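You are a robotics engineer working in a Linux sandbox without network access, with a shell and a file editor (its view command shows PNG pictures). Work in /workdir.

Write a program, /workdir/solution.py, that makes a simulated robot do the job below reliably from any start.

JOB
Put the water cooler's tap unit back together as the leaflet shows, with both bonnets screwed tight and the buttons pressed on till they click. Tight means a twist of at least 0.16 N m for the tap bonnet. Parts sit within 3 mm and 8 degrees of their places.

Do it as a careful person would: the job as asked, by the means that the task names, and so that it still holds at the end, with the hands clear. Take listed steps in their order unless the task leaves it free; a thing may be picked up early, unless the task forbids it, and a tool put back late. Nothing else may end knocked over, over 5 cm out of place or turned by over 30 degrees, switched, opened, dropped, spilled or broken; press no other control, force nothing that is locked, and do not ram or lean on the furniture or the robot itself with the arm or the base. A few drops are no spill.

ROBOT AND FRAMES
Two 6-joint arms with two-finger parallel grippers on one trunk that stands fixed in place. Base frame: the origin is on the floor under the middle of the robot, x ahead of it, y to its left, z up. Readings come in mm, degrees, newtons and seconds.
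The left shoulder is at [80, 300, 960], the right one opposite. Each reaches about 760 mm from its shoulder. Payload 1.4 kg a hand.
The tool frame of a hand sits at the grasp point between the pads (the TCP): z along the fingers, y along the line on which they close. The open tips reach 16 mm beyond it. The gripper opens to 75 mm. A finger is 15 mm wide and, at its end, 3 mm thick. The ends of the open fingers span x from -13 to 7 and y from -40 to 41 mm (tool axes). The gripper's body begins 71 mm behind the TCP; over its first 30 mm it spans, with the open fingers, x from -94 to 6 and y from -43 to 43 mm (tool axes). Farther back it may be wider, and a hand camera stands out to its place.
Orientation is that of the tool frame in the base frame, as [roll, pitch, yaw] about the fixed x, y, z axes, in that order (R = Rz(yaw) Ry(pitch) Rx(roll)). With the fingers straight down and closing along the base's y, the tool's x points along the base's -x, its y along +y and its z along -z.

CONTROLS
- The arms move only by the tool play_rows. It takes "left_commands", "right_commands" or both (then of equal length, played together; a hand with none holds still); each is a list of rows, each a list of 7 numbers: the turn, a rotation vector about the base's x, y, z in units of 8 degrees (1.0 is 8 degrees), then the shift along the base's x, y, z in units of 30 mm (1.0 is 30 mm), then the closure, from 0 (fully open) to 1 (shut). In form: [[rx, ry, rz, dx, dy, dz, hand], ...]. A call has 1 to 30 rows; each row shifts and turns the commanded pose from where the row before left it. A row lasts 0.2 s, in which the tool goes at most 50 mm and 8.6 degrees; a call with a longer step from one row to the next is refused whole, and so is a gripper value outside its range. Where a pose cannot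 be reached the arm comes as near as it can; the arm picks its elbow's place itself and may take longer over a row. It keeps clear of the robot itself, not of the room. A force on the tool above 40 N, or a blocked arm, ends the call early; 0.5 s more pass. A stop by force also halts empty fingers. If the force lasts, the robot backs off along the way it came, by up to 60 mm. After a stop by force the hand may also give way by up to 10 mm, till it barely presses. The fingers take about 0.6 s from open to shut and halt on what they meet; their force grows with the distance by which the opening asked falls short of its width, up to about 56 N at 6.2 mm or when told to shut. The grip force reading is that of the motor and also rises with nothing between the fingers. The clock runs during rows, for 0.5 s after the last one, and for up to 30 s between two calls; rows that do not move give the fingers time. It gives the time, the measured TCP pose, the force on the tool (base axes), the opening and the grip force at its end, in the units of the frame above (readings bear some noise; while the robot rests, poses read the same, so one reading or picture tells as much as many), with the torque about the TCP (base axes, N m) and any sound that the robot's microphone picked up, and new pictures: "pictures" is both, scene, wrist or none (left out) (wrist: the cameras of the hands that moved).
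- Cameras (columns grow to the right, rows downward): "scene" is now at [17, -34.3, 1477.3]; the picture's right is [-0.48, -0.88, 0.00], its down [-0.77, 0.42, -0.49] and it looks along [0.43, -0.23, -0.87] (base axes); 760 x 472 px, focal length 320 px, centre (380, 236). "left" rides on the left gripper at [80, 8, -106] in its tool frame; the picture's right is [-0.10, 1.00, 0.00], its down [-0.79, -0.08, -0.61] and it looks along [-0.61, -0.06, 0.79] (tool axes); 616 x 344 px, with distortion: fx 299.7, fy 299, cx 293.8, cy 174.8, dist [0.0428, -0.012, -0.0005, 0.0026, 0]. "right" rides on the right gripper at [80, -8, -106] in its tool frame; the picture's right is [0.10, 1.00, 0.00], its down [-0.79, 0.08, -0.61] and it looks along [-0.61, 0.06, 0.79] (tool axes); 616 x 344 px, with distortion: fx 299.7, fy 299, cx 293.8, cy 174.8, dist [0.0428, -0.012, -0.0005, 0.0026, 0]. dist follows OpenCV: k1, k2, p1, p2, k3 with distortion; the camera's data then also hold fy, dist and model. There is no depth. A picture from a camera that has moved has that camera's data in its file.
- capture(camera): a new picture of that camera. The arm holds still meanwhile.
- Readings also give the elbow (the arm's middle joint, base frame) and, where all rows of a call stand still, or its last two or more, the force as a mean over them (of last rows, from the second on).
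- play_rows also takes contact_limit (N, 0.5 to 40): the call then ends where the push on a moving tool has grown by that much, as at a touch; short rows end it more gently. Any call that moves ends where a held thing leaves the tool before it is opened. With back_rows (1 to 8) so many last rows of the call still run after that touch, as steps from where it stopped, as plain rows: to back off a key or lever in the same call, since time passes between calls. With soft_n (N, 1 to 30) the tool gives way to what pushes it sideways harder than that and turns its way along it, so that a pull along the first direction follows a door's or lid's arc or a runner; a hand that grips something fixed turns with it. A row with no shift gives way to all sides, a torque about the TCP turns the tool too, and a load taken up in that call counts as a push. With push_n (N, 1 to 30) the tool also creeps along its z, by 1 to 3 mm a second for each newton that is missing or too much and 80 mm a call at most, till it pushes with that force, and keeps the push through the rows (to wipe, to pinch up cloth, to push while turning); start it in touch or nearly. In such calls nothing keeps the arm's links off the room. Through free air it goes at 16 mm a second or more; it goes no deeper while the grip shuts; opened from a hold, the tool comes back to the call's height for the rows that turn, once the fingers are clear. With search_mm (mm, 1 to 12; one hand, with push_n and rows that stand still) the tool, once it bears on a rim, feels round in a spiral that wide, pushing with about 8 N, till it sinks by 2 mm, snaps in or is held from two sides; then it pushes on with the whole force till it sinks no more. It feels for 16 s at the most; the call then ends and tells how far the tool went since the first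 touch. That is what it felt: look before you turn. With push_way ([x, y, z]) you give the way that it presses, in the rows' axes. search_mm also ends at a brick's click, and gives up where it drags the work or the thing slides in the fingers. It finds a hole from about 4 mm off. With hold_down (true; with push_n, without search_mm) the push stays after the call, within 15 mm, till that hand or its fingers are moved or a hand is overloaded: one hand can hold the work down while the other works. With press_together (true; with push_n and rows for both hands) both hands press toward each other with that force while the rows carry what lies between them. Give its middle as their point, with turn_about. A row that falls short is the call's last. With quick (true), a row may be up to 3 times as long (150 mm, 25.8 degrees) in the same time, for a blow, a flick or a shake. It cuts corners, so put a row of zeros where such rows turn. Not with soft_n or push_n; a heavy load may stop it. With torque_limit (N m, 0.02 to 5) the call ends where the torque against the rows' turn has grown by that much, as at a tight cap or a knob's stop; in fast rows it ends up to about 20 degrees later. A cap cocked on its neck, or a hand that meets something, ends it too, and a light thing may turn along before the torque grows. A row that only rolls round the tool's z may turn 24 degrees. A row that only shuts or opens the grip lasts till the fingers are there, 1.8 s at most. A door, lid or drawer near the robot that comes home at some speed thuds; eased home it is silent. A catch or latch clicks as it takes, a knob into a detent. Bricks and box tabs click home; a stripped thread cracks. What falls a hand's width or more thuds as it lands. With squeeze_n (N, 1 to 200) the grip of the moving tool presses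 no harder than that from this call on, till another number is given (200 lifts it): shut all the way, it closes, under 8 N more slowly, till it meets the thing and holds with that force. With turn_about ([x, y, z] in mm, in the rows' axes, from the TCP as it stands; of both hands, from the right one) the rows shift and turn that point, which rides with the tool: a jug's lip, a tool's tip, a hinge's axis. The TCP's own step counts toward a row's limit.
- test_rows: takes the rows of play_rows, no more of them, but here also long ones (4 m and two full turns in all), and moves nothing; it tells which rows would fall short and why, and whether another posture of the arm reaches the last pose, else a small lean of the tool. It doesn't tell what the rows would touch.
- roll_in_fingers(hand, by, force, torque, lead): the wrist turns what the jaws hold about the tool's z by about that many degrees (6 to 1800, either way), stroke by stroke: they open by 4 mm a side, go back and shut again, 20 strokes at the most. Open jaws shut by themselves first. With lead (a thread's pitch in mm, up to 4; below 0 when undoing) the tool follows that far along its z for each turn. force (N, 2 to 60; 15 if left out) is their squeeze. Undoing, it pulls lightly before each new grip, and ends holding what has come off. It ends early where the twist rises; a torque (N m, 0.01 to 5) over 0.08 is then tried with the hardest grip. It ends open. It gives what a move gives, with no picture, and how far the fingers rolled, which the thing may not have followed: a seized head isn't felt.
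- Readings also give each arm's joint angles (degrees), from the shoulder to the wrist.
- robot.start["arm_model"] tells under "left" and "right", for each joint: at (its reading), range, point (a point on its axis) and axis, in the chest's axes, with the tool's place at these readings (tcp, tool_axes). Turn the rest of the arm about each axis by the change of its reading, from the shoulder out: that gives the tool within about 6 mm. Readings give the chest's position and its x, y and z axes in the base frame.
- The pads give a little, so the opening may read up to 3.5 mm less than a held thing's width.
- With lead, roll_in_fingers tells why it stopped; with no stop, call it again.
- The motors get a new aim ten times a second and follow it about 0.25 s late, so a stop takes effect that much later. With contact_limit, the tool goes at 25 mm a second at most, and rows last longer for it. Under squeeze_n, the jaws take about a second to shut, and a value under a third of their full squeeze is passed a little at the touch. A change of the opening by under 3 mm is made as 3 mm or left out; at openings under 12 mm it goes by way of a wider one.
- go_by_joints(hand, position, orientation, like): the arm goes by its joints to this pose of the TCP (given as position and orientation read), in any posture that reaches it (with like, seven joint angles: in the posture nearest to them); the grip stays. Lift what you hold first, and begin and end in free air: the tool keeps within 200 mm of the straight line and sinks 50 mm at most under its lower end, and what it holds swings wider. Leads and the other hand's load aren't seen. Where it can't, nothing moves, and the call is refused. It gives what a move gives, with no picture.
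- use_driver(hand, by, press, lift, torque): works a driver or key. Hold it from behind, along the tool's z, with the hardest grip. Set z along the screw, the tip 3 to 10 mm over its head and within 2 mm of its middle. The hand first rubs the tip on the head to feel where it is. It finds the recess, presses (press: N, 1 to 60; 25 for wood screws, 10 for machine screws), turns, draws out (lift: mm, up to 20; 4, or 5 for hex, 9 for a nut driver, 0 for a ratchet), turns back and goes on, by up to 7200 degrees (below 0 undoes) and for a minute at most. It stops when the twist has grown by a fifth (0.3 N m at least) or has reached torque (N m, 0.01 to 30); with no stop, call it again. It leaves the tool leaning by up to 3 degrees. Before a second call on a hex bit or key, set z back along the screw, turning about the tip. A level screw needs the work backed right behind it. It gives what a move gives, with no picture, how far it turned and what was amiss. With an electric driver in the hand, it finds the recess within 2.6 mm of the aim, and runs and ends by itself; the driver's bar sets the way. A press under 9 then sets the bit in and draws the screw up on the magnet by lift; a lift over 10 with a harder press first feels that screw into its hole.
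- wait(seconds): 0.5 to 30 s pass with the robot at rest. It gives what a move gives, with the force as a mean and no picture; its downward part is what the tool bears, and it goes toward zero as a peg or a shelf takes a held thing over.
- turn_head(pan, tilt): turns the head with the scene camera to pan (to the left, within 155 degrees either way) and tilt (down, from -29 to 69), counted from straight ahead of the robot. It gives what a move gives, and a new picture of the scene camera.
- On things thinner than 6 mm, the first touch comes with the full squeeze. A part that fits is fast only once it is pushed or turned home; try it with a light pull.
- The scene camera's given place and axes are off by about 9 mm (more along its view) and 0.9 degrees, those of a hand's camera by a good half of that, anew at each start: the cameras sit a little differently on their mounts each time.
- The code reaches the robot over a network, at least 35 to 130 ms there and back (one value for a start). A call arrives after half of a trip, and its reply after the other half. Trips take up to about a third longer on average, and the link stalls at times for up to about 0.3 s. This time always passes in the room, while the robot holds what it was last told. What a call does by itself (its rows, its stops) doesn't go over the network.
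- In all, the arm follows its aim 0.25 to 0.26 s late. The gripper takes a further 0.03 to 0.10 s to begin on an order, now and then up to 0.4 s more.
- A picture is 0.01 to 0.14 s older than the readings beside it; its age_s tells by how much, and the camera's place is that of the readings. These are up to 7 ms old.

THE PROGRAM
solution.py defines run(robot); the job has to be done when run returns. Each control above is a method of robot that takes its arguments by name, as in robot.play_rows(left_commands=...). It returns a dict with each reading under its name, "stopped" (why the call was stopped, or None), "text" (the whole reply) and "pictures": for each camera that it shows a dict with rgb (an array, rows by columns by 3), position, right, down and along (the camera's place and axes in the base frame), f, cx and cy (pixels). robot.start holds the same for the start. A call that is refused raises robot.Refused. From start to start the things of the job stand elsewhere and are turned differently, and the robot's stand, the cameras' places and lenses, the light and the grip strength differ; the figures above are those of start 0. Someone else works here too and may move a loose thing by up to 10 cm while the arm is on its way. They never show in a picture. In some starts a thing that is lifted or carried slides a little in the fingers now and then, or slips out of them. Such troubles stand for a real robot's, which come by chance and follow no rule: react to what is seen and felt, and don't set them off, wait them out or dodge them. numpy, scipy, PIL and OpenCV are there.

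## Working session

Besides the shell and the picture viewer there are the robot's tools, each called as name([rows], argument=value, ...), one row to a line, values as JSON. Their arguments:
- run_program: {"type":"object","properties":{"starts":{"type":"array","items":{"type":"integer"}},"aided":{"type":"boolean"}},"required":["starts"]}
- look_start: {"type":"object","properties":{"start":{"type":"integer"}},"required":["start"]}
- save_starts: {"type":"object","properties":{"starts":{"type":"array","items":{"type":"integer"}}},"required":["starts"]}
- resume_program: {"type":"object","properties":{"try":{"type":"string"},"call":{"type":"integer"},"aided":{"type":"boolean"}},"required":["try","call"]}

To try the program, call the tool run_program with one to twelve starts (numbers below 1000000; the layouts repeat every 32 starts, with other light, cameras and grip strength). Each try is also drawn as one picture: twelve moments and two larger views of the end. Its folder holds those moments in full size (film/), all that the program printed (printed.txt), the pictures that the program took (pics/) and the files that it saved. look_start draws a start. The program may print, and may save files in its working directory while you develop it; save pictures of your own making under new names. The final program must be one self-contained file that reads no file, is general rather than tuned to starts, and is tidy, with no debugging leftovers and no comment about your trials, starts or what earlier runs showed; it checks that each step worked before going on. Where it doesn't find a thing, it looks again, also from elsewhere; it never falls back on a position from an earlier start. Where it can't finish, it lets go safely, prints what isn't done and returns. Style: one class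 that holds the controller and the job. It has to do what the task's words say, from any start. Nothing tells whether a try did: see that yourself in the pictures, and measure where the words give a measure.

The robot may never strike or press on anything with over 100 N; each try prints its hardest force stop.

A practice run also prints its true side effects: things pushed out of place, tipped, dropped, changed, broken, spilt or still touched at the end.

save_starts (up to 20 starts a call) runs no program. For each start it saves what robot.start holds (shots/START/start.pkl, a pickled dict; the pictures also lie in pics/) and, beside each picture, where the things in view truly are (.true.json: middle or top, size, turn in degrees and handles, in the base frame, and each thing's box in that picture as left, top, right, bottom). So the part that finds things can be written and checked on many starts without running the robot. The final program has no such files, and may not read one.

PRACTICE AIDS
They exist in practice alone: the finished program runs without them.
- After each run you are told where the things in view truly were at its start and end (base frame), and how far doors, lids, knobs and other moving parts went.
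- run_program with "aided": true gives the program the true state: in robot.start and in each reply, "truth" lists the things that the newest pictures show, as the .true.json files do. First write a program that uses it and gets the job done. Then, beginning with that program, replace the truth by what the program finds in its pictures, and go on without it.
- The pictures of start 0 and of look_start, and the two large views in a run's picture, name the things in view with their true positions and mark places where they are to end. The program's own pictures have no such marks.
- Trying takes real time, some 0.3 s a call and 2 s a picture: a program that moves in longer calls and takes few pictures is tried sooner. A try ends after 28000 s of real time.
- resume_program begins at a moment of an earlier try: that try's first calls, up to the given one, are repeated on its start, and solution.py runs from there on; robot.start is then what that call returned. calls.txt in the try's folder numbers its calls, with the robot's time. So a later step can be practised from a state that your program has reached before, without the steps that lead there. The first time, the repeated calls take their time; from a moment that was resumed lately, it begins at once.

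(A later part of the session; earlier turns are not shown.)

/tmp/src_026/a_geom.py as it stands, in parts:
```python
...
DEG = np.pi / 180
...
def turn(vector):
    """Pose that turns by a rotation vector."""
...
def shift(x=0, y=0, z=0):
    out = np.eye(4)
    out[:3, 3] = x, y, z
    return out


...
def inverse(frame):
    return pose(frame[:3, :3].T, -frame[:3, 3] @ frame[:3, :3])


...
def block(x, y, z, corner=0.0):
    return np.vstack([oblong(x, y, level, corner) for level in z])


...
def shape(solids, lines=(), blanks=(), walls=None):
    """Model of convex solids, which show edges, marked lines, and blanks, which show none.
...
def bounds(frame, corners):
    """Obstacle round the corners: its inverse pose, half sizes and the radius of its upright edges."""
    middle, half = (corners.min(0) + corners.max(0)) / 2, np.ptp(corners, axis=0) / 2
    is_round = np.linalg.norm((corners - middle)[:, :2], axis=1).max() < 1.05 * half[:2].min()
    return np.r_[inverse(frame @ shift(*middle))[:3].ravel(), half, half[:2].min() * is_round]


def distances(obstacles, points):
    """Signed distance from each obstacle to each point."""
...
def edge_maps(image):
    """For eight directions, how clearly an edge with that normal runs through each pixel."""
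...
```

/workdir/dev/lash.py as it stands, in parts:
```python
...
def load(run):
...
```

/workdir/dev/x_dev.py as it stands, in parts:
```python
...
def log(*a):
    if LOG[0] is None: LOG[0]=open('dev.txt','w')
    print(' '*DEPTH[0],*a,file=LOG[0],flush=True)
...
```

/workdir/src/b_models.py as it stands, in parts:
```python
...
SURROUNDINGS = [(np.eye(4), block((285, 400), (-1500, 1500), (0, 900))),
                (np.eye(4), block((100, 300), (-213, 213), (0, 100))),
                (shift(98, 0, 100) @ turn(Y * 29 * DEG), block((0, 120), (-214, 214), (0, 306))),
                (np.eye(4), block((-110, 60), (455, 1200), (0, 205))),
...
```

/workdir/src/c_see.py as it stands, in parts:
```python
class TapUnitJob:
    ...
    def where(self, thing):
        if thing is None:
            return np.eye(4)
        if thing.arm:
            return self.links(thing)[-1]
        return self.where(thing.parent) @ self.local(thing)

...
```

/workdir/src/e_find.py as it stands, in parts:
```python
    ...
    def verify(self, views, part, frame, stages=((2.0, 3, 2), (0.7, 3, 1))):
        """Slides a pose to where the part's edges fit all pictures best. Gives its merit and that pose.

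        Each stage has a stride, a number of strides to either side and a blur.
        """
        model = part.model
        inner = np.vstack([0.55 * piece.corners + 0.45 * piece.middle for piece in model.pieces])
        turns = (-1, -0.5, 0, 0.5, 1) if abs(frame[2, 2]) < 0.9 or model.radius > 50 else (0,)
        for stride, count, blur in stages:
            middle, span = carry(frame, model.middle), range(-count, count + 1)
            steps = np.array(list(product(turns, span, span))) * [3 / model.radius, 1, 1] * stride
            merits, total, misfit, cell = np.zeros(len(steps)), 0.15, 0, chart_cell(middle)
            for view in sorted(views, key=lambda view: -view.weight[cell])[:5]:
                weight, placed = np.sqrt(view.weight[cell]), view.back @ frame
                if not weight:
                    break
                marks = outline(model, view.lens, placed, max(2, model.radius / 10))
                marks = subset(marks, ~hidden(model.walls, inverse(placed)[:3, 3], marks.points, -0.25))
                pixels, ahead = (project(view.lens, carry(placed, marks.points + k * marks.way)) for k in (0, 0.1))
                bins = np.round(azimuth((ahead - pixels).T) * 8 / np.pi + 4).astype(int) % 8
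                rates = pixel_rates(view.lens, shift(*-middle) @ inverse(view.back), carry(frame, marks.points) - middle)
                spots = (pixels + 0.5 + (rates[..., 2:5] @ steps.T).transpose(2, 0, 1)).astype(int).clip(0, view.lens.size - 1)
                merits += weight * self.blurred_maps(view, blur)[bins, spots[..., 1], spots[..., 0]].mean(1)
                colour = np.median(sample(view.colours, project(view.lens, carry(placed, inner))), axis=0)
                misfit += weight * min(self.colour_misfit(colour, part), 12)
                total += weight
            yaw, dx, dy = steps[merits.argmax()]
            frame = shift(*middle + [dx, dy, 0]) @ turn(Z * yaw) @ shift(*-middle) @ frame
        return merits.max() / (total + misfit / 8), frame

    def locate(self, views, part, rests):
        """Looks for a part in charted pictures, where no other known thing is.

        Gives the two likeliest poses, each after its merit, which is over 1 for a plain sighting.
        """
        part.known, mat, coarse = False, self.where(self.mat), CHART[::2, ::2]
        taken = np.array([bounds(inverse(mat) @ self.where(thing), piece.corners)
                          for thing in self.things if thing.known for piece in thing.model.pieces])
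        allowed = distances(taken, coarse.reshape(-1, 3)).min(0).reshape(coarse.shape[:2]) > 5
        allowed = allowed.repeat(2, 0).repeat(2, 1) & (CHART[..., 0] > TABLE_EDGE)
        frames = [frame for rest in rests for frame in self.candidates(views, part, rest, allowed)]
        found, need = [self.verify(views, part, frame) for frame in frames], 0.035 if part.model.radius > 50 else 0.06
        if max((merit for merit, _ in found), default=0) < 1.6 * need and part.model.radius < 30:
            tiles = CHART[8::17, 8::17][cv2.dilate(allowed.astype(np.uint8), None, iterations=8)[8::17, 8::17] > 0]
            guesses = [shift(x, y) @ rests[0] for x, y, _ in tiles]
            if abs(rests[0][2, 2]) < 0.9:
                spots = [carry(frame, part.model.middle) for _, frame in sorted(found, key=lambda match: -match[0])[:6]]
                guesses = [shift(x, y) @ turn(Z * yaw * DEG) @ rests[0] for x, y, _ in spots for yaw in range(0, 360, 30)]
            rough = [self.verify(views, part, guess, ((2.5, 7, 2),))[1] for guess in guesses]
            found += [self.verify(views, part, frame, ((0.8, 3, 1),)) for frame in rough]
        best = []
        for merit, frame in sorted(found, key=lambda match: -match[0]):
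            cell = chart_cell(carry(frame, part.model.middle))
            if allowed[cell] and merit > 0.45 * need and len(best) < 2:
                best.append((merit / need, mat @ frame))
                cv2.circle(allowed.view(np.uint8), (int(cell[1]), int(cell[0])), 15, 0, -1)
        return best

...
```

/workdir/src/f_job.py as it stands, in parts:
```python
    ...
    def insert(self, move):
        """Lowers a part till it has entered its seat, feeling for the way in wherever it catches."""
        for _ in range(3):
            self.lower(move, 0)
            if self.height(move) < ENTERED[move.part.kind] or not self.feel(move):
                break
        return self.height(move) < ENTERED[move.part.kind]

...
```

```bash
cd /workdir && cat src/c_see.py dev/x_dev.py dev/x_run.py dev/build.py dev/sm.sh dev/lg.sh dev/ed.py
```

```text
class TapUnitJob:
    """Controller and job. One Kalman filter holds the arms' errors and every thing's pose."""

    # ------------------------------------------------------------ what is known

    def set_up_beliefs(self, start):
        self.state, self.doubt, self.things = np.zeros(0), np.zeros((0, 0)), []
        self.head = self.add_thing('head', None, None, np.eye(4), [0] * 7)
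        self.eye = self.add_thing('scene', None, self.head, np.eye(4), [0.8 * DEG] * 3 + [7, 7, 10, 0.006])
        self.add_thing('plate', MOUNT_PLATE, None, np.eye(4), [0] * 7)
        self.mat = self.add_thing('mat', MAT, None, shift(390, 0, TABLE), [0] * 7)
        self.unit = self.add_thing('unit', UNIT, self.mat, np.eye(4), [0] * 7)
        for frame, corners in SURROUNDINGS:
            self.things.append(SimpleNamespace(name='room', model=shape([corners]), parent=self.mat, frame=frame,
                                               known=True, states=self.head.states, arm=False))
        self.parts = [self.add_thing(name, SHAPES[name.split()[-1]], self.mat, np.eye(4), [0] * 7) for name in PARTS]
        for part in self.parts:
            part.kind, part.known, part.doubted, part.home = part.name.split()[-1], False, False, None
        self.hands = [self.add_hand(name, side, start) for name, side in zip(HANDS, (1, -1))]

    def add_states(self, spreads):
        first, count = len(self.state), len(spreads)
        self.state = np.r_[self.state, np.zeros(count)]
        self.doubt = np.pad(self.doubt, (0, count))
        self.doubt[first:, first:] = np.diag(np.square(spreads))
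        return np.arange(first, first + count)

    def add_thing(self, name, model, parent, frame, spreads):
        """Its states: turn and shift in the parent's axes, and the error of its size or lens."""
        thing = SimpleNamespace(name=name, model=model, parent=parent, frame=frame, known=model is not None,
                                states=self.add_states(spreads), arm=False)
        self.things.append(thing)
        return thing

    def add_hand(self, name, side, start):
        """Its states: each joint's fixed error, its drift with the posture, and the shoulder's shift."""
        hand = SimpleNamespace(name=name, side=side, shoulder=np.array([60, 300 * side, 960.0]), arm=True, held=None,
                               states=self.add_states([*JOINT_ERROR, *DRIFT, 2, 2, 2]))
        frames, link = forward(hand.shoulder, TRUED_POSTURE), np.eye(15)
        link[12:, :6] = -joint_twists(frames, frames[-1, :3, 3])[3:]
        own = np.ix_(hand.states, hand.states)
        self.doubt[own] = link @ self.doubt[own] @ link.T
        reading = self.tool_reading(hand, start)
        hand.joints, hand.opening, hand.lash = backward(hand.shoulder, reading), start[name + '_opening'], 0
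        mount = inverse(reading) @ camera_pose(start['pictures'][name])
        hand.mount = mount
        hand.camera = self.add_thing(name, None, hand, mount, [0.5 * DEG] * 3 + [4, 4, 5.5, 0.004])
        hand.fingers = [self.add_thing('finger', model, hand, np.eye(4), [0, 0, 0, 0, 0.15, 0, 0])
                        for model in FINGERS]
        for model in (PALM, STALK):
            self.add_thing('body', model, hand, np.eye(4), [0] * 7)
        self.note_posture(hand, reading, hand.opening)
        return hand

    @staticmethod
    def tool_reading(hand, reply):
        axes = Rotation.from_euler('xyz', reply[hand.name + '_orientation'], degrees=True).as_matrix()
        return pose(axes, reply[hand.name + '_position'])

    def note_posture(self, hand, reading, opening):
        joints = backward(hand.shoulder, reading)
        if np.isnan(joints).any():
            joints = hand.joints
        moved = np.abs(joints - hand.joints)
        keep = np.exp(-np.linalg.norm(moved) / (60 * DEG) - 0.04 * np.minimum(moved / (0.3 * DEG), 1))
        drift = hand.states[6:12]
        self.state[drift] *= keep
        self.doubt[drift] *= keep[:, None]
        self.doubt[:, drift] *= keep
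        self.doubt[drift, drift] += (1 - keep ** 2) * DRIFT ** 2
        frames = forward(hand.shoulder, joints)
        hand.lash = (hand.lash + hand.joints - joints).clip(-BACKLASH, BACKLASH)
        hand.joints, hand.opening = joints, opening
        hand.flex = -FLEX * joint_twists(frames, carry(frames[-1], HAND_MASS_CENTRE))[5]
        for finger, side in zip(hand.fingers, (1, -1)):
            finger.frame = shift(y=side * opening / 2)

    def joint_error(self, hand):
        return self.state[hand.states[:6]] + self.state[hand.states[6:12]] + hand.flex + hand.lash

    def true_joints(self, hand):
        return hand.joints + self.joint_error(hand)

    def base(self, hand):
        return hand.shoulder + self.state[hand.states[12:]]

    def links(self, hand, joints=None):
        return forward(self.base(hand), self.true_joints(hand) if joints is None else joints)

    def where(self, thing):
        if thing is None:
            return np.eye(4)
        if thing.arm:
            return self.links(thing)[-1]
        return self.where(thing.parent) @ self.local(thing)

    def local(self, thing):
        change = self.state[thing.states]
        return pose(turn(change[:3]) @ thing.frame, thing.frame[:3, 3] + change[3:6])

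    def twists(self, thing):
        """How a thing's true pose changes with the states."""
        if thing is None:
            return np.zeros((6, len(self.state)))
        if thing.arm:
            out = self.twists(None)
            out[:, thing.states[:12]] = np.tile(joint_twists(self.links(thing), 0), 2)
            out[3:, thing.states[12:]] = np.eye(3)
            return out
        out, axes = self.twists(thing.parent), self.where(thing.parent)[:3, :3]
        out[:3, thing.states[:3]] = out[3:, thing.states[3:6]] = axes
        out[3:, thing.states[:3]] = skew(self.where(thing)[:3, 3]) @ axes
        return out

    def put(self, thing, parent, frame, turns, shifts, about=None):
        """Believe afresh that a thing is at this world pose and rides with this parent."""
        thing.parent, thing.frame, thing.known = parent, inverse(self.where(parent)) @ frame, True
        self.state[thing.states] = self.doubt[thing.states] = self.doubt[:, thing.states] = 0
        self.loosen(thing, turns, shifts, about)

    def loosen(self, thing, turns, shifts, about=None):
        """Adds doubt: turns in degrees about a point, and shifts, both in the parent's frame."""
        spread = np.eye(6)
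        if about is not None:
            spread[3:, :3] = skew(about - self.local(thing)[:3, 3])
        spread = spread * np.r_[np.ones(3) * turns * DEG, np.ones(3) * shifts]
        self.doubt[np.ix_(thing.states[:6], thing.states[:6])] += spread @ spread.T

    # ------------------------------------------------------------ fitting models to pictures

    def open_view(self, name, picture):
        if name == 'scene':
            camera, self.head.frame = self.eye, camera_pose(picture)
        else:
            hand = self.hands[HANDS.index(name)]
            camera = hand.camera
            self.note_posture(hand, camera_pose(picture) @ inverse(hand.mount), hand.opening)
        return SimpleNamespace(camera=camera, rgb=picture['rgb'], given=lens_of(picture),
                               image=edge_image(picture['rgb']), maps={})

    def lens(self, view):
        zoom = 1 + self.state[view.camera.states[6]]
        return SimpleNamespace(**{**vars(view.given), 'focal': view.given.focal * zoom})

    def pixels(self, view, points):
        local = carry(inverse(self.where(view.camera)), np.reshape(points, (-1, 3)))
        return np.where(local[:, 2:] > 15, project(self.lens(view), local), -100)

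    def covered(self, view, points, owner=None):
        """Which world points lie behind a known thing or an arm."""
        eye, out = self.where(view.camera)[:3, 3], np.zeros(len(points), bool)
        for thing in self.things:
            if thing.known and not (thing.model is STALK and thing.parent is view.camera.parent):
                back = inverse(self.where(thing))
                margin = -0.25 if thing is owner else 0.8
                out[~out] = hidden(thing.model.walls, carry(back, eye), carry(back, points[~out]), margin)
        for hand in self.hands:
            if view.camera is not hand.camera:
                rays, centres = (eye - points)[:, None], arm_balls(self.links(hand))
                along = (((centres - points[:, None]) * rays).sum(2) / (rays ** 2).sum(2)).clip(0, 1)
                miss = np.linalg.norm(points[:, None] + along[..., None] * rays - centres, axis=2)
                out |= (miss < ARM_BALLS[:, 4]).any(1)
        return out

    def trace(self, view, thing):
        """Edge points of a thing that the picture should show."""
        frame, lens = self.where(thing), self.lens(view)
        placed = inverse(self.where(view.camera)) @ frame
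        marks = outline(thing.model, lens, placed, 2.5 if thing.model.radius < 80 else 4.0)
        points = carry(frame, marks.points)
        marks = subset(marks, in_picture(lens, self.pixels(view, points), 4) & (points[:, 2] > TABLE - 3))
        return subset(marks, ~self.covered(view, carry(frame, marks.points), thing))

    def linearise(self, traces):
        """Pixels and normals of traced edges, and how they move: pixels = rates @ gains @ states."""
        pixels, normals, rates, gains = [], [], [], []
        for number, (view, thing, marks) in enumerate(traces):
            frame, lens = self.where(thing), self.lens(view)
            swell = (marks.points - thing.model.middle) @ frame[:3, :3].T / thing.model.radius
            points = carry(frame, marks.points) + swell * self.state[thing.states[6]]
            here, moves = self.pixels(view, points), pixel_rates(lens, self.where(view.camera), points)
            normal = unit(self.pixels(view, points + 0.1 * marks.way @ frame[:3, :3].T) - here)[:, ::-1] * [1, -1]
            rate = np.zeros((len(points), 2, 8 * len(traces)))
            rate[:, :, 8 * number:8 * number + 8] = np.dstack([moves, moves[..., 3:] @ swell[..., None], here - lens.centre])
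            gain = np.vstack([self.twists(thing) - self.twists(view.camera), np.zeros((2, len(self.state)))])
            gain[6, thing.states[6]] = gain[7, view.camera.states[6]] = 1
            for pile, item in zip((pixels, normals, rates, gains), (here, normal, rate, gain)):
                pile.append(item)
        return [np.concatenate(pile) for pile in (pixels, normals, rates, gains)]

    def trace_all(self, views, group):
        """The traces of all things in all pictures, and for each point the number of its trace."""
        traces = [(view, thing, self.trace(view, thing)) for view, thing in product(views, group)]
        traces = [trace for trace in traces if len(trace[2].points)]
        return traces, np.repeat(np.arange(len(traces)), [len(marks.points) for _, _, marks in traces])

    def blurred_maps(self, view, blur):
        if not view.maps:
            view.maps[0] = edge_maps(view.image)
        if blur not in view.maps:
            view.maps[blur] = np.array([(cv2.GaussianBlur(m, (0, 0), blur) - cv2.blur(m, (8 * blur + 1,) * 2))
                                        * np.sqrt(blur) for m in view.maps[0]])
        return view.maps[blur]

    def search(self, views, group, random):
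        """Anneal random guesses over all that the doubt allows; gives the best change of state."""
        traces, owners = self.trace_all(views, group)
        if len(owners) < 12:
            return 0
        pixels, normals, rates, gains = self.linearise(traces)
        some = np.linspace(0, len(pixels) - 1, min(len(pixels), 220)).astype(int)
        pixels, rates, owners = pixels[some], rates[some], owners[some]
        bins = np.round(np.arctan2(normals[some, 1], normals[some, 0]) * 8 / np.pi).astype(int) % 8
        values, vectors = np.linalg.eigh(self.doubt)
        root = vectors * np.sqrt(values.clip(0))
        moves, sizes, ways = np.linalg.svd(rates.reshape(2 * len(pixels), -1) @ gains @ root, full_matrices=False)
        count = min(int((sizes > 0.8 * np.sqrt(len(pixels))).sum()), 8)
        if not count:
            return 0
        moves, spread = (moves * sizes)[:, :count].T.astype(np.float32), sizes[:count] / np.sqrt(len(pixels))
        guesses = 1.2 * random.standard_normal((int(np.clip(60 * np.prod(spread.clip(1.5) / 1.5), 400, 8000)), count))
        for blur in (4, 4, 4, 2, 2, 2, 1, 1, 1)[0 if spread[0] > 6 else 4:]:
            spots = (pixels + 0.5 + (guesses @ moves).reshape(len(guesses), -1, 2)).astype(int)
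            merit = 0
            for number, (view, _, _) in enumerate(traces):
                column, row = spots[:, owners == number].clip(0, view.given.size - 1).T
                merit += self.blurred_maps(view, blur)[bins[owners == number, None], row, column].sum(0) / len(pixels)
            best = guesses[np.argsort(0.002 * (guesses ** 2).sum(1) - merit)[:15 * blur]]
            step = np.minimum(0.6 * blur / spread, 0.6)
            guesses = np.vstack([best, np.repeat(best, 20, 0) + step * random.standard_normal((20 * len(best), count))])
        return root @ ways[:count].T @ best[0]

    def refine(self, views, group, prior, reaches):
        """Pulls the state onto the nearest edges. Gives the share of them found and the doubt removed."""
        traces, owners = self.trace_all(views, group)
        if len(owners) < 12:
            return SimpleNamespace(support=-1, state=prior)
        for reach in reaches:
            pixels, normals, rates, gains = self.linearise(traces)
            offsets, strength = np.hstack([find_edges(view.image, pixels[owners == number], normals[owners == number], reach)
                                           for number, (view, _, _) in enumerate(traces)])
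            rates, spread = np.einsum('na,nak->nk', normals, rates), self.doubt @ gains.T
            wanted, left = offsets + rates @ gains @ (self.state - prior), offsets
            trust = strength ** 4 / (strength ** 4 + 2.5 ** 4) / 0.5 ** 2 / (1 + np.bincount(owners) / 30)[owners]
            for scale in (reach / 2, reach / 3, reach / 3):
                weighted = rates.T * trust / (1 + (left / scale) ** 2) ** 2
                gain = spread @ np.linalg.inv(np.eye(len(gains)) + weighted @ rates @ gains @ spread)
                self.state = prior + gain @ weighted @ wanted
                left = wanted - rates @ gains @ (self.state - prior)
        return SimpleNamespace(support=np.mean((np.abs(left) < 0.8) & (strength > 1.6)), state=self.state,
                               learnt=gain @ weighted @ rates @ spread.T, details=(traces, owners, pixels, normals, offsets, left, strength))

    def fit(self, views, group, need=0.55, tries=1):
        """Matches things to pictures and learns from them if the share of edges found reaches need.

        Returns that share, or -1 where the pictures can't show them.
        """
        sizes = [thing.states[6] for thing in group]
        self.state[sizes] = self.doubt[sizes] = self.doubt[:, sizes] = 0
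        self.doubt[sizes, sizes] = 0.25 ** 2
        prior, matches = self.state, []
        for attempt in range(tries):
            start = best.state if attempt % 3 else prior
            self.state = start
            self.state = start + self.search(views, group, np.random.default_rng(attempt))
            matches.append(self.refine(views, group, prior, (6, 5, 4, 3, 3, 2, 1.6)[0 if attempt % 2 else 4:]))
            best = max(matches, key=lambda match: match.support)
            if best.support > 0.82:
                break
        self.state = prior
        if best.support > 0:
            self.report_fit(views, group, *best.details, best.support)
        if best.support >= need:
            self.state = best.state
            self.doubt -= (best.learnt + best.learnt.T) / 2
        return best.support

    def report_fit(self, *details):
        pass
import pickle,time,os,sys,traceback,glob
np.set_printoptions(precision=1,suppress=True,linewidth=220,legacy='1.25')
NAMES={'drip pan':'pan','drip float':'float','drip grille':'grille','tap seal':'seal','tap plunger':'plunger','tap spring':'spring','tap bonnet':'bonnet','blue tap button':'blue','grey tap button':'grey','cooler tap unit':'unit'}
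KEEP=False; LOG=[None]; DEPTH=[0]; SIX=np.array([57.3,57.3,57.3,1,1,1])
def log(*a):
    if LOG[0] is None: LOG[0]=open('dev.txt','w')
    print(' '*DEPTH[0],*a,file=LOG[0],flush=True)
class Wrap:
    def __init__(s,robot,n=0): s.r=robot; s.start=robot.start; s.Refused=robot.Refused; s.n=n; s.truth=list(robot.start.get('truth',[])); s.log=[]; s.last=robot.start; s.seen={}
    def __getattr__(s,k):
        f=getattr(s.r,k)
        def g(**a):
            try: r=f(**a)
            except s.Refused as e: log('REFUSED',k,e); raise
            s.n+=1
            if r.get('truth') and r.get('pictures'):
                s.truth=r['truth']
            if 'time_s' in r: s.last=r
            s.log.append((s.n,k,a,{q:v for q,v in r.items() if q not in('pictures','arm_model')}))
            odd=[l for l in r.get('text','').split('\n') if l and not l.startswith(('left','right','time_s','chest','head pan','taken','truth','stops so far'))]
            if odd and k not in('capture','turn_head'): log('!#%d'%s.n,' | '.join(odd)[:200])
            return r
        return g
def truth_frame(t):
    k=NAMES[t['name']]; c=np.array(t['centre'],float); yaw=t.get('yaw',0)*DEG
    if k=='unit': return shift(*c[:2],740)@turn(Z*(yaw+np.pi/2))@shift(-16.5)
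    if k=='bonnet' and abs(t.get('tilt',0))>45: return shift(*c)@turn(Z*yaw)@turn(-Y*np.pi/2)@shift(z=-23)
    return shift(c[0],c[1],t['foot_top_z'][0])@turn(Z*(yaw+np.pi/2)*(k in('pan','grille')))
class Dev(TapUnitJob):
    shots=None; note=''
    def open_view(s,name,picture):
        v=super().open_view(name,picture); v.fits=[]; v.n=s.robot.n; v.note=s.note
        if s.shots is None: s.shots=[]
        s.flush(); s.shots.append(v)
        if KEEP: pickle.dump(dict(name=name,picture=picture,job=s.freeze(),truth=s.robot.truth,note=s.note),open('v%04d.pkl'%v.n,'wb'))
        return v
    def flush(s,keep=1):
        if not keep: pickle.dump(s.robot.log,open('log.pkl','wb'))
        while s.shots and len(s.shots)>keep:
            v=s.shots.pop(0); g=235/max(60,np.percentile(v.rgb[::4,::4],99))
            im=cv2.resize(cv2.convertScaleAbs(v.rgb,alpha=float(g)),None,fx=2,fy=2,interpolation=cv2.INTER_CUBIC)
            for pixels,normals,offsets,left,strength,ok in {f[-1][:4]:f for f in sorted(v.fits,key=lambda f:float(f[-1].split(':')[1]))}.values():
                for u,l,st in zip((((pixels+normals*(offsets-left)[:,None]+.5)*2-.5)*8).astype(int).tolist(),left,strength):
                    cv2.circle(im,u,7,(0,255,0) if abs(l)<.8 and st>1.6 else (255,0,255) if st>1.6 else (255,160,0),-1,cv2.LINE_AA,3)
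            if v.camera.name!='scene': im=np.ascontiguousarray(im[::-1,::-1])
            cv2.putText(im,'%d %s %s %s'%(v.n,v.camera.name,v.note,' '.join(f[-1] for f in v.fits))[:110],(6,24),0,.7,(255,255,0),2)
            cv2.imwrite('o%04d.jpg'%v.n,im[...,::-1],[1,85])
    def report_fit(s,views,group,traces,owners,pixels,normals,offsets,left,strength,support):
        for view in views:
            k=np.array([t[0] is view for t in traces])[owners]
            if k.any(): view.fits.append((pixels[k],normals[k],offsets[k],left[k],strength[k],'%s:%.2f'%(group[0].name[:4],min(.99,np.mean((abs(left[k])<.8)&(strength[k]>1.6))))))
    def freeze(s):
        return pickle.dumps({k:v for k,v in vars(s).items() if k not in('robot','shots','reply')})
    def checkpoint(s,tag):
        open('ck_%s.pkl'%tag,'wb').write(pickle.dumps((s.robot.n,s.freeze()))); log('CHECKPOINT',tag,'call',s.robot.n,'t',s.robot.last.get('time_s'),'cpu %.0f'%time.process_time())
    def sd(s,thing,rel=None,at=(0,0,0)):
        J=s.twists(thing)-s.twists(rel); p=carry(s.where(thing),at); J=np.vstack([J[:3]/DEG,J[3:]-skew(p)@J[:3]]); return np.sqrt(np.diag(J@s.doubt@J.T).clip(0))
    def true_of(s,p):
        c=carry(s.where(p),p.model.middle); T=[t for t in s.robot.truth if NAMES.get(t['name'])==p.name.split()[0]]
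        if not T: return ''
        t=min(T,key=lambda t:np.linalg.norm(t['centre']-c)); return 'd%s t%s'%(c-t['centre'],t.get('tilt'))
    def state_of(s,p):
        F=inverse(s.where(s.unit))@s.where(p); return '%s@%s %s ax%s y%.1f %s'%(p.name,p.parent.name,F[:3,3],F[:2,2]/DEG,azimuth(F[:3,0])/DEG,s.true_of(p))
    def study(s,part,hands,guide=None):
        r=super().study(part,hands,guide); V=s.shots[-len(hands):]
        log('#%d'%V[-1].n,' '.join(v.camera.name[0].upper()+' '+' '.join(f[-1][:2]+f[-1][-2:] for f in v.fits if f[-1][:4]!='fing') for v in V),'' if r else 'UNSEEN',s.state_of(part)); return r
    def force(s,h): r=s.reply; return 'F%s T%s op %.1f'%(np.array(r[h.name+'_force']),np.array2string(np.array(r[h.name+'_torque']),precision=2),h.opening)
    def settle(s,hand,goal,about=(0,0,0),allowed=(1,1,1.5,.7,.7,1),tries=8,**o):
        n=s.robot.n; DEPTH[0]+=100; r=super().settle(hand,goal,about,allowed,tries,**o); DEPTH[0]-=100
        if s.robot.n>n: log('settle',s.robot.n-n,s.miss(hand,goal,about)*SIX,'' if r else 'FAIL')
        return r
    def nudge(s,hand,goal,about,allowed,**o):
        r=super().nudge(hand,goal,about,allowed,**o)
        if DEPTH[0]<100: log('nudge #%d'%s.robot.n,s.miss(hand,goal,about)*SIX,'h %.1f'%s.height(hand.move) if hand.held else '',s.force(hand))
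        return r
    def press(s,hand,force,point,**o):
        r=super().press(hand,force,point,**o)
        if hand.held: log('press',force,'h %.1f'%s.height(hand.move),s.force(hand),s.sounds)
        return r
    def twist(s,hand,part,angle,step,force,limit):
        n=len(s.robot.log); r=super().twist(hand,part,angle,step,force,limit); q=s.robot.log[-2][3]; U=s.local(s.unit)
        log('twist #%d %.0f of %.0f'%(s.robot.n,r[0]/DEG,angle/DEG),r[1],q[hand.name+'_force'],q[hand.name+'_torque'],'unit',U[:2,3],'%.1f'%(azimuth(U[:3,0])/DEG)); return r
    def travel(s,hand,frame):
        t=time.process_time(); r=super().travel(hand,frame)
        if not r or time.process_time()-t>3: log('travel',hand.name,r,frame[:3,3],'%.0fs'%(time.process_time()-t))
        return r
    def locate(s,views,part,rests):
        r=super().locate(views,part,rests); log('locate',len(views),part.name,[(round(m,1),carry(f,part.model.middle).round().tolist()) for m,f in r]); return r
    def plan(s,parts,side):
        t=time.process_time(); m=super().plan(parts,side); T=m.target
        log('PLAN',m.part.name,m.side,m.hand.name,'grasp',m.number,'lean',m.grasp.lean,'rating %.1f'%m.rating,'to',T[:3,3],T[:3,2],'%.0fs'%(time.process_time()-t)); return m
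    def plan_strokes(s,part):
        r=super().plan_strokes(part); log('STROKES',r[0].name,r[1].lean,r[2]/DEG,r[3]/DEG); return r
    def insist(s,c,trouble):
        if not c: log('TROUBLE #%d'%s.robot.n,trouble)
        super().insist(c,trouble)
    def install(s,name,side):
        s.note=name; s.checkpoint('%s%d'%(name.split()[0],side)); r=super().install(name,side); log('INSTALLED' if r else 'FAILED',name,side); return r
def traced(name):
    base=getattr(TapUnitJob,name)
    def f(s,*a,**k):
        log('>',name,'#%d'%s.robot.n); DEPTH[0]+=1
        try: return base(s,*a,**k)
        finally: DEPTH[0]-=1
    setattr(Dev,name,f)
def _home(s,move):
    part=move.part; r=TapUnitJob.is_home(s,move); c=s.low_edge(move).T
    log('HOME' if r else 'NOTHOME',part.kind,'behind',c[0],'above',c[1],s.state_of(move.guide) if move.guide else ''); return r
Dev.is_home=_home
def _confirm(s,view,part,frame,rests):
    r=TapUnitJob.confirm(s,view,part,frame,rests); log('confirm',r,sorted([f[-1][-4:] for f in view.fits if f[-1][:4]==part.name[:4]])[::-1][:6],s.state_of(part)); return r
Dev.confirm=_confirm
for _n in ('feel','tuck','take','mate','lay_down','leave_seated','start_thread','screw','hunt','calibrate'): traced(_n)
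def remodel(j):
    for t in j.things:
        if t.name=='body': t.model=STALK if t.model.corners[:,0].max()>50 else PALM
        elif t.name=='unit': t.model=UNIT
        elif hasattr(t,'kind'): t.model=SHAPES[t.kind]
def thaw(robot,run,tag):
    n,b=pickle.loads(open(glob.glob('/workdir/runs/%s/ck_%s.pkl'%(run,tag))[0],'rb').read()); j=Dev.__new__(Dev); j.robot=Wrap(robot,n); vars(j).update(pickle.loads(b))
    j.reply=robot.start; remodel(j)
    return j
def replay(run,n):
    d=pickle.load(open(glob.glob('/workdir/runs/%s/v%04d.pkl'%(run,n))[0],'rb')); j=Dev.__new__(Dev); vars(j).update(pickle.loads(d['job']))
    remodel(j); cam=j.hands[HANDS.index(d['name'])].camera if d['name']!='scene' else j.eye
    pic=d['picture']; v=SimpleNamespace(camera=cam,rgb=pic['rgb'],given=lens_of(pic),image=edge_image(pic['rgb']),maps={},fits=[])
    return j,v,d
def guarded(j,f):
    try: f()
    except Exception: traceback.print_exc(file=sys.stdout); log(traceback.format_exc())
    j.flush(0); print('calls',j.robot.n,'cpu %.0f'%time.process_time())
KEEP=True
def run(robot):
    j=Dev(Wrap(robot)); guarded(j,j.run)
import sys
names=['a_geom','b_models','c_see','d_move','e_find','e_plan','f_job']
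import os
s=''.join(open(f'/workdir/src/{n}.py').read() for n in names if os.path.exists(f'/workdir/src/{n}.py'))
for t in sys.argv[1:]: s+='\n\n'+open(f'/workdir/dev/{t}.py').read()
open('/workdir/solution.py','w').write(s); compile(s,'solution.py','exec'); print(len(s.split('\n')),'lines')
#!/bin/bash
# sm.sh RUN : summary
for d in /workdir/runs/$1*; do echo == $(basename $d) $(tail -1 $d/printed.txt); grep -E "${2:-TROUB|!#|travel|REFUS|NOTHOME|FAILED|Error}" $d/dev.txt | sed -E 's/CHECKPOINT/CK/; s/ +/ /g; s/ d\[.*//; s/rating //; s/ (pan|plunger)@unit.*//' | cut -c1-110; done
#!/bin/bash
# lg.sh RUN FROM TO : log lines between call numbers
awk -v a=$2 -v b=$3 '{ if (match($0,/#[0-9]+/)) n=substr($0,RSTART+1,RLENGTH-1)+0; if (n>=a && n<=b) print }' /workdir/runs/$1/dev.txt | sed -E 's/ +/ /g; s/\[ /[/g; s/ \]/]/g; s/ T\[[^]]*\]//; s/ op [0-9.]+//; s/(pan|float|grille|seal|plunger|spring|bonnet|button)@/@/' | cut -c1-${4:-150}
def sub(f,a,b,n=1):
    p='/workdir/'+(f if '/' in f else 'src/'+f)+'.py'; s=open(p).read()
    assert s.count(a)>=1,('NOT FOUND',f,a[:70]); assert n==0 or s.count(a)==n,('COUNT',s.count(a),f,a[:70])
    open(p,'w').write(s.replace(a,b))
def method(f,name,text):
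    """replace whole method (or insert before method `name` if text defines another one too)"""
    import re
    p='/workdir/'+(f if '/' in f else 'src/'+f)+'.py'; s=open(p).read()
    m=re.search(r'(    @staticmethod\n)?    def %s\(.*?(?=\n\n    def |\n\n    @|\n\n    # ---|\Z)'%name,s,re.S); assert m,name
    open(p,'w').write(s[:m.start()]+text.strip('\n')+('\n' if m.end()==len(s) else '')+s[m.end():])
```

```bash
cd /workdir && export OMP_NUM_THREADS=1 OPENBLAS_NUM_THREADS=1 && cat dev/layouts.py dev/lib.py dev/room.py dev/why.py; ls runs | tail -12; du -sh runs; df -h /workdir | tail -1; free -m; nproc
```

```text
"""offline planning over all layouts: layouts.py [list]"""
import sys,re
sys.path.insert(0,'/workdir/dev'); from lib import *
exec(job_source())
def log(*a): pass
def layout(n,seed=None):
    st=pickle.load(open('/workdir/shots/%d/start.pkl'%n,'rb'))
    class R: start=st; Refused=Exception
    j=Dev(Wrap(R))
    blk=open('/workdir/all_starts.txt').read().split('== ')[n+1].split('\n')[1:]; T=[]
    for l in blk:
        if '[' not in l: continue
        name=l[:l.index('[')].strip(); v=[float(x) for x in re.findall(r'-?\d+\.?\d*',l[l.index('['):])]
        if name in NAMES: T.append(dict(name=name,centre=v[:3],yaw=v[6],tilt=v[7],foot_top_z=v[8:10]))
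    U=[t for t in T if t['name']=='cooler tap unit']; g=[t for t in T if t['name']=='drip grille']
    O=truth_frame(U[0]) if U else shift(g[0]['centre'][0]+158.5,g[0]['centre'][1]+105,740)
    j.put(j.mat,None,O,0,0); j.put(j.unit,j.mat,O,0,0)
    for t in T:
        k=NAMES[t['name']]
        if k=='unit': continue
        p=[p for p in j.parts if p.name.split()[0]==k and not p.known][0]; j.put(p,j.mat,truth_frame(t),0,0)
    for h in j.hands:
        if seed is not None:
            e=np.random.default_rng(seed*7+h.side+1).normal(size=6)*JOINT_ERROR; f=forward(h.shoulder,TRUED_POSTURE)
            j.state[h.states[:6]]=e; j.state[h.states[12:]]=-joint_twists(f,f[-1,:3,3])[3:]@e
        j.note_posture(h,forward(h.shoulder,np.array([40*h.side,3,88,72,0,0])*DEG)[-1],75)
    return j
def simulate(j,show=True):
    out=[]
    for name,side in STEPS:
        parts=[p for p in j.parts if p.name==name and p.known and p.parent is j.mat]
        if not parts: out.append(name[:4]+':absent'); continue
        tag=''
        for k in range(4):
            try: m=TapUnitJob.plan(j,parts,side)
            except RuntimeError: out.append('%s:NONE%s'%(name[:4],[j.local(p)[:2,3].round().tolist() for p in parts])); m=None; break
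            if j.leeway: tag+='L'
            if m.rating<12: tag+='(%.0f)'%m.rating
            if m.side is not None: break
            tag+='D'; j.put(m.part,j.mat,j.where(j.mat)@m.target,0,0)
        if tag: out.append(name[:4]+':'+tag)
        j.put(m.part if m else parts[0],j.unit,j.where(j.unit)@seat(parts[0].kind,side),0,0)
        if name=='bonnet' and m:
            try: r=TapUnitJob.plan_strokes(j,m.part); (r[2]-r[3])/DEG<59 and out.append('stroke%.0f'%((r[2]-r[3])/DEG))
            except RuntimeError: out.append('stroke:NONE')
    return out
if __name__=='__main__':
    for n in map(int,sys.argv[1].split(',')):
        t=time.process_time(); j=layout(n,n+int(sys.argv[2]) if len(sys.argv)>2 else None); print(n,j.where(j.mat)[:2,3].round(),*simulate(j),'%.0fs'%(time.process_time()-t),flush=True)
import sys,pickle,time
sys.path.insert(0,'/workdir/dev')
from mont import load,mont,bright
import numpy as np
np.set_printoptions(precision=2,suppress=True,linewidth=220)
def source(*names): return ''.join(open('/workdir/src/'+n+'.py').read() for n in names)
def overlay(view,fits,sc=2,flip=True):
    import cv2
    im=cv2.resize(bright(view.rgb),None,fx=sc,fy=sc,interpolation=cv2.INTER_CUBIC)
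    for pixels,normals,offsets,left,strength in fits:
        for p,n,o,l,s in zip(pixels,normals,offsets,left,strength):
            c=(0,255,0) if abs(l)<.8 and s>1.6 else (255,0,255) if s>1.6 else (255,160,0)
            u=((p+n*(o-l)+.5)*sc-.5); cv2.circle(im,tuple((u*8).astype(int).tolist()),8 if sc<3 else 12,c,-1,cv2.LINE_AA,3)
    return np.ascontiguousarray(im[::-1,::-1]) if flip and view.camera.name!='scene' else im
def plot(Y,w=1500,h=300,labels=None,lim=None,grid=0.5):
    import cv2
    Y=np.array(Y,float); im=np.full((h,w,3),255,np.uint8); lo,hi=lim or (np.nanmin(Y),np.nanmax(Y))
    fy=lambda v:int(h-14-(v-lo)/(hi-lo+1e-9)*(h-24)); fx=lambda i:int(40+i*(w-50)/max(1,len(Y)-1))
    for g in np.arange(np.ceil(lo/grid)*grid,hi,grid): cv2.line(im,(40,fy(g)),(w,fy(g)),(210,210,210),1); cv2.putText(im,f'{g:.1f}',(2,fy(g)+4),0,.4,(0,0,0),1)
    C=[(255,0,0),(0,160,0),(0,0,255),(230,160,0),(200,0,200),(0,190,190),(0,0,0)]
    for k in range(Y.shape[1]):
        P=np.array([(fx(i),fy(v)) for i,v in enumerate(Y[:,k])]); cv2.polylines(im,[P],False,C[k%7],1,cv2.LINE_AA)
        for p in P: cv2.circle(im,tuple(p.tolist()),2,C[k%7],-1)
    for i,l in enumerate(labels or []): cv2.putText(im,l,(fx(i)-3,h-2),0,.4,(0,0,0),1)
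    return im
def job_source(*extra):
    import os
    return source(*[n for n in ['a_geom','b_models','c_see','d_move','e_find','e_plan','f_job'] if os.path.exists(f'/workdir/src/{n}.py')])+'\n'+''.join(open('/workdir/dev/'+e+'.py').read() for e in ('x_dev',)+extra)
import sys
sys.path.insert(0,'/workdir/dev'); from lib import *
exec(job_source())
def log(*a): pass
def draw(run,n,extra=()):
    j,v,d=replay(run,n); j.shots=[]
    j.fit([v],[j.unit,j.mat],.5)
    im=cv2.resize(bright(v.rgb),None,fx=1.25,fy=1.25,interpolation=cv2.INTER_CUBIC); M=j.where(j.mat)
    for k,(fr,c) in enumerate(SURROUNDINGS[:8]):
        c=carry(M@fr,c); lo=SURROUNDINGS[k][1]
        for a in range(len(c)):
            for b in range(a):
                if (np.abs(lo[a]-lo[b])>1e-6).sum()==1:
                    for u in j.pixels(v,np.linspace(c[a],c[b],int(np.linalg.norm(c[a]-c[b])/2)+2)):
                        if 0<u[0]<800 and 0<u[1]<500: cv2.circle(im,tuple(((u+.5)*1.25).astype(int).tolist()),1,[(255,0,0),(0,255,0),(255,0,255),(0,255,255)][k%4],-1)
    if d['name']!='scene': im=np.ascontiguousarray(im[::-1,::-1])
    cv2.putText(im,'%s %d'%(run,n),(5,20),0,.6,(255,255,0),2); return im[:430,:770]
if __name__=='__main__':
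    I=[draw(*(lambda r,n:(r,int(n)))(*a.split(':'))) for a in sys.argv[1:]]
    cv2.imwrite('/tmp/a.png',np.vstack([np.hstack(I[i:i+2]) for i in range(0,len(I),2)])[...,::-1])
import sys
src=open('/workdir/dev/layouts.py').read().split("if __name__")[0]; exec(src)
def why(n,name,xy,seed):
    j=layout(n,seed); p=min([p for p in j.parts if p.name==name and p.known],key=lambda p:np.linalg.norm(j.local(p)[:2,3]-xy)); F=j.where(p); R=[]
    for q in j.parts:
        if q.known and [s[0] for s in STEPS].index(q.name)<[s[0] for s in STEPS].index(name): q.known=False
    print(n,name,'mid',carry(j.local(p),p.model.middle),'axis',F[:3,2])
    for h in j.hands:
        ob=j.obstacles(h,[p])
        for k,g in list(enumerate(GRASPS[p.kind]))[-2:]:
            for spin in (0,180) if p.model.radius>50 else range(0,360,5):
                T=F@turn(Z*spin*DEG)@g.hold
                if T[2,2]>.2: continue
                q=backward(j.base(h),T); sp=j.spare(h,q,T)
                if sp<-25: continue
                P=j.hand_points(g.width+2*GAP); t=P[:,3]==0; fr=j.links(h,q)
                D=[distances(ob,carry(T,P[m,:3]))-P[m,3] for m in (t,~t)]; arm=(distances(ob,arm_balls(fr)[3:])-ARM_BALLS[3:,4]).min()
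                i=np.unravel_index(D[1].argmin(),D[1].shape)
                R.append((min(sp-2,D[0].min()-.5,D[1].min()-1,arm),h.name,k,g.lean,spin,round(sp,1),round(D[0].min(),1),round(D[1].min(),1),round(arm),P[~t][i[1],:3].round().tolist(),(q/DEG).round().tolist()))
    for r in sorted(R,reverse=True)[:3]: print('  ',r[1:])
why(0,"bonnet",(56,129),0); why(2,"bonnet",(82,167),2)
025_start8
026_start31
026_start4
026_start8
027_start32
027_start34
027_start36
027_start39
027_start40
027_start42
027_start47
027_start58
6.7G	runs
/dev/vda        252G  8.3G   73G  11% /
               total        used        free      shared  buff/cache   available
Mem:            3984         368        3426          13         425        3616
Swap:              0           0           0
1
```

```bash
cd /workdir && export OMP_NUM_THREADS=1 OPENBLAS_NUM_THREADS=1 && cp -r src /tmp/src_027 && python3 - <<'E'
import sys; sys.path.insert(0,'dev'); from ed import *
sub('b_models','''block((100, 300), (-213, 213), (0, 100))),
                (shift(98, 0, 100) @ turn(Y * 29 * DEG), block((0, 120), (-214, 214), (0, 306))),''','''block((99, 300), (-223, 223), (0, 100))),
                (shift(100, 0, 100) @ turn(Y * 35 * DEG), block((0, 120), (-213, 213), (0, 330))),''')
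sub('e_find','''        taken = np.array([bounds(inverse(mat) @ self.where(thing), piece.corners)
                          for thing in self.things if thing.known for piece in thing.model.pieces])
        allowed = distances(taken, coarse.reshape(-1, 3)).min(0).reshape(coarse.shape[:2]) > 5
''','''        allowed = np.ones(coarse.shape[:2], bool)
        for thing in (thing for thing in self.things if thing.known):
            taken = np.array([bounds(inverse(mat) @ self.where(thing), piece.corners) for piece in thing.model.pieces])
            allowed &= distances(taken, coarse.reshape(-1, 3)).min(0).reshape(allowed.shape) > 5
''')
sub('c_see','''        if not view.maps:
            view.maps[0] = edge_maps(view.image)
        if blur not in view.maps:
            view.maps[blur] = np.array([(cv2.GaussianBlur(m, (0, 0), blur) - cv2.blur(m, (8 * blur + 1,) * 2))
                                        * np.sqrt(blur) for m in view.maps[0]])
''','''        if not view.maps:
            view.maps[0] = np.array(edge_maps(view.image), np.float16)
        if blur not in view.maps:
            view.maps[blur] = np.array([(cv2.GaussianBlur(m, (0, 0), blur) - cv2.blur(m, (8 * blur + 1,) * 2))
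                                        * np.sqrt(blur) for m in view.maps[0].astype(np.float32)], np.float16)
''')
sub('c_see','''row, column].sum(0) / len(pixels)''','''row, column].sum(0, float) / len(pixels)''')
sub('e_find','''spots[..., 1], spots[..., 0]].mean(1)''','''spots[..., 1], spots[..., 0]].mean(1, float)''')
E
python3 - <<'E'
import numpy as np,cv2
m=np.random.rand(344,616).astype(np.float32)
x=np.array([(cv2.GaussianBlur(m,(0,0),2)-cv2.blur(m,(17,17)))*np.sqrt(2)]); print(x.dtype)
E
(python3 dev/layouts.py $(seq -s, 0 31) 0 > /tmp/lay0.txt 2>&1 &) ; bash dev/lg.sh 027_start42 330 520 | tail -60
```

```text
float64
 #335 L un73 un61 gr96 R un74 un76 gr95 @right [1.4 1.8 46.] ax[-14.7 0.2] y0.4 d[0.3 0.4 0.3] t15
 settle 7 [0.6 0.3 0.4 0.1 0.1 0.6] 
 #344 L un71 un66 gr79 R un75 un80 gr96 @right [0.9 2. 46.3] ax[-14.4 0.5] y0.1 d[0.8 0.6 0.7] t15
 settle 8 [-0.1 0.8 -0.1 -1.4 -2. 1.4] FAIL
 nudge #353 [0. 0.7 -0. -1.2 -2. -0.2] h 3.3 F[-0.5 -1. 0.]
 nudge #354 [0.5 0.4 -0.1 -0.8 -0.7 -2.] h 1.0 F[-0.3 -1. 0.]
 nudge #355 [0.4 0.3 -0.1 -0.9 -0.5 -1.6] h 0.6 F[-0.4 -1.1 -0.3]
 nudge #356 [0.4 0.4 -0.1 -0.9 -0.5 -2.7] h 0.7 F[0.3 -0.4 0.3]
 > tuck #357
 settle 2 [0.4 -0.1 -0.1 -3. -0.3 0.9] FAIL
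 #361 L un75 un71 gr45 R un76 gr98 @right [0.5 1.7 38.7] ax[-13.7 0.3] y0.6 d[0.5 0.3 0.1] t14
 settle 2 [0.2 -1. -0.2 -1.9 -1.5 -0.5] FAIL
 #365 L un72 un56 gr60 R un80 gr98 @right [-1.4 2.7 39.8] ax[-13.1 -0.1] y0.6 d[0.7 0.3 0.1] t13
 HOME grille behind [0.2 1.] above [3. 3.] @unit [-1.3 0.2 12.1] ax[0. 0.] y0.4 d[0.8 -1.2 -0.1] t0
 > leave_seated #365
 #369 L un71 un63 gr53 R un69 un73 gr99 @unit [-1. 0.8 32.] ax[0.4 0.4] y-0.0 d[1.2 -0.5 1.5] t0
 INSTALLED grille 0
 CHECKPOINT seal1 call 369 t 552.4 cpu 129
 TROUBLE #374 the right hand did not get out of the way
 TROUBLE #375 the right hand did not get out of the way
 TROUBLE #376 the right hand did not get out of the way
 TROUBLE #377 the right hand did not get out of the way
 TROUBLE #378 the right hand did not get out of the way
 TROUBLE #379 the right hand did not get out of the way
 TROUBLE #380 the right hand did not get out of the way
 TROUBLE #381 the right hand did not get out of the way
 TROUBLE #382 the right hand did not get out of the way
 TROUBLE #383 the right hand did not get out of the way
 FAILED seal 1
 TROUBLE #384 the right hand did not get out of the way
```

```bash
cd /workdir && export OMP_NUM_THREADS=1 OPENBLAS_NUM_THREADS=1 && python3 - <<'E'
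import pickle,numpy as np
L=pickle.load(open('runs/027_start42/log.pkl','rb'))
for n,k,a,r in L:
    if 364<=n<=378:
        print(n,k,{q:(len(v) if isinstance(v,list) else v) for q,v in a.items()},r.get('right_position'),r.get('right_orientation'),r.get('right_joint angles'),r.get('right_opening'),r.get('right_force'),r.get('stopped'))
E
grep -E "PLAN" runs/027_start42/dev.txt
```

```text
364 capture {'camera': 'left'} None None None None None None
365 capture {'camera': 'right'} None None None None None None
366 play_rows {'right_commands': 2} [385.7, 66.9, 806.2] [-167.4, -0.3, -90.0] [54.9, 59.5, 0.0, 56.2, 57.3, 100.4, -35.8] 66.1 [-0.1, 0.3, -1.0] None
367 play_rows {'right_commands': 9} [382.3, 66.7, 858.5] [-167.0, -0.4, -89.8] [55.3, 56.3, 0.0, 50.5, 66.1, 100.8, -35.6] 66.1 [-0.4, 0.6, -0.8] None
368 capture {'camera': 'left'} None None None None None None
369 capture {'camera': 'right'} None None None None None None
370 play_rows {'right_commands': 8} [381.9, 68.0, 908.2] [-166.2, 0.0, -89.7] [55.6, 56.3, 0.0, 39.1, 76.7, 101.3, -35.5] 66.1 [-1.3, -1.8, 0.6] None
371 play_rows {'left_commands': 30} [381.8, 68.2, 908.1] [-166.2, 0.0, -89.7] [55.6, 56.4, 0.0, 39.1, 76.7, 101.3, -35.5] 66.1 [-0.2, -1.6, 0.1] None
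372 play_rows {'left_commands': 11} [381.8, 68.3, 908.1] [-166.2, 0.0, -89.7] [55.6, 56.4, 0.0, 39.0, 76.7, 101.3, -35.5] 66.1 [-1.8, -0.5, -0.6] None
373 play_rows {'right_commands': 30} [353.6, -193.8, 1409.4] [98.9, 55.3, 114.2] [13.7, -2.6, 0.0, 32.0, 65.7, 86.8, 34.1] 66.1 [-0.3, 0.5, 2.0] None
374 play_rows {'right_commands': 30} [197.3, -396.9, 1413.2] [78.3, 65.3, 38.2] [-29.6, -31.8, 0.0, 55.4, 61.4, 101.6, 23.2] 66.1 [0.9, -0.3, -1.6] None
375 play_rows {'right_commands': 30} [162.4, -386.1, 1304.9] [136.2, 60.0, 85.7] [-34.4, -32.7, 0.0, 56.9, 87.3, 101.1, 26.1] 66.1 [-0.7, -0.8, -0.5] None
376 play_rows {'right_commands': 30} [159.5, -383.7, 1300.4] [136.9, 59.1, 85.8] [-37.8, -33.3, 0.0, 57.7, 87.8, 98.3, 25.6] 66.1 [0.1, 0.3, 1.2] None
377 play_rows {'right_commands': 30} [159.0, -382.6, 1295.3] [138.1, 58.4, 86.6] [-41.3, -33.9, 0.0, 59.0, 87.9, 95.1, 24.5] 66.1 [0.1, -0.6, 0.3] None
378 play_rows {'right_commands': 30} [158.1, -381.4, 1291.6] [138.6, 57.9, 86.8] [-44.7, -34.4, 0.0, 59.9, 88.0, 92.1, 23.4] 66.1 [0.7, -0.6, 0.4] None
 PLAN pan 0 right grasp 58 lean 0 rating 18.1 to [-0.8  0.  19. ] [-0.2 -0.   1. ] 1s
 PLAN pan 0 right grasp 58 lean 0 rating 18.9 to [-0.8 -0.  19. ] [-0.2 -0.   1. ] 1s
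 PLAN float 0 left grasp 7 lean 53 rating 18.0 to [-0.1  0.  17.9] [-0.2  0.   1. ] 2s
 PLAN grille 0 right grasp 31 lean 0 rating 15.8 to [-0.8  0.  37.1] [-0.2  0.   1. ] 3s
```

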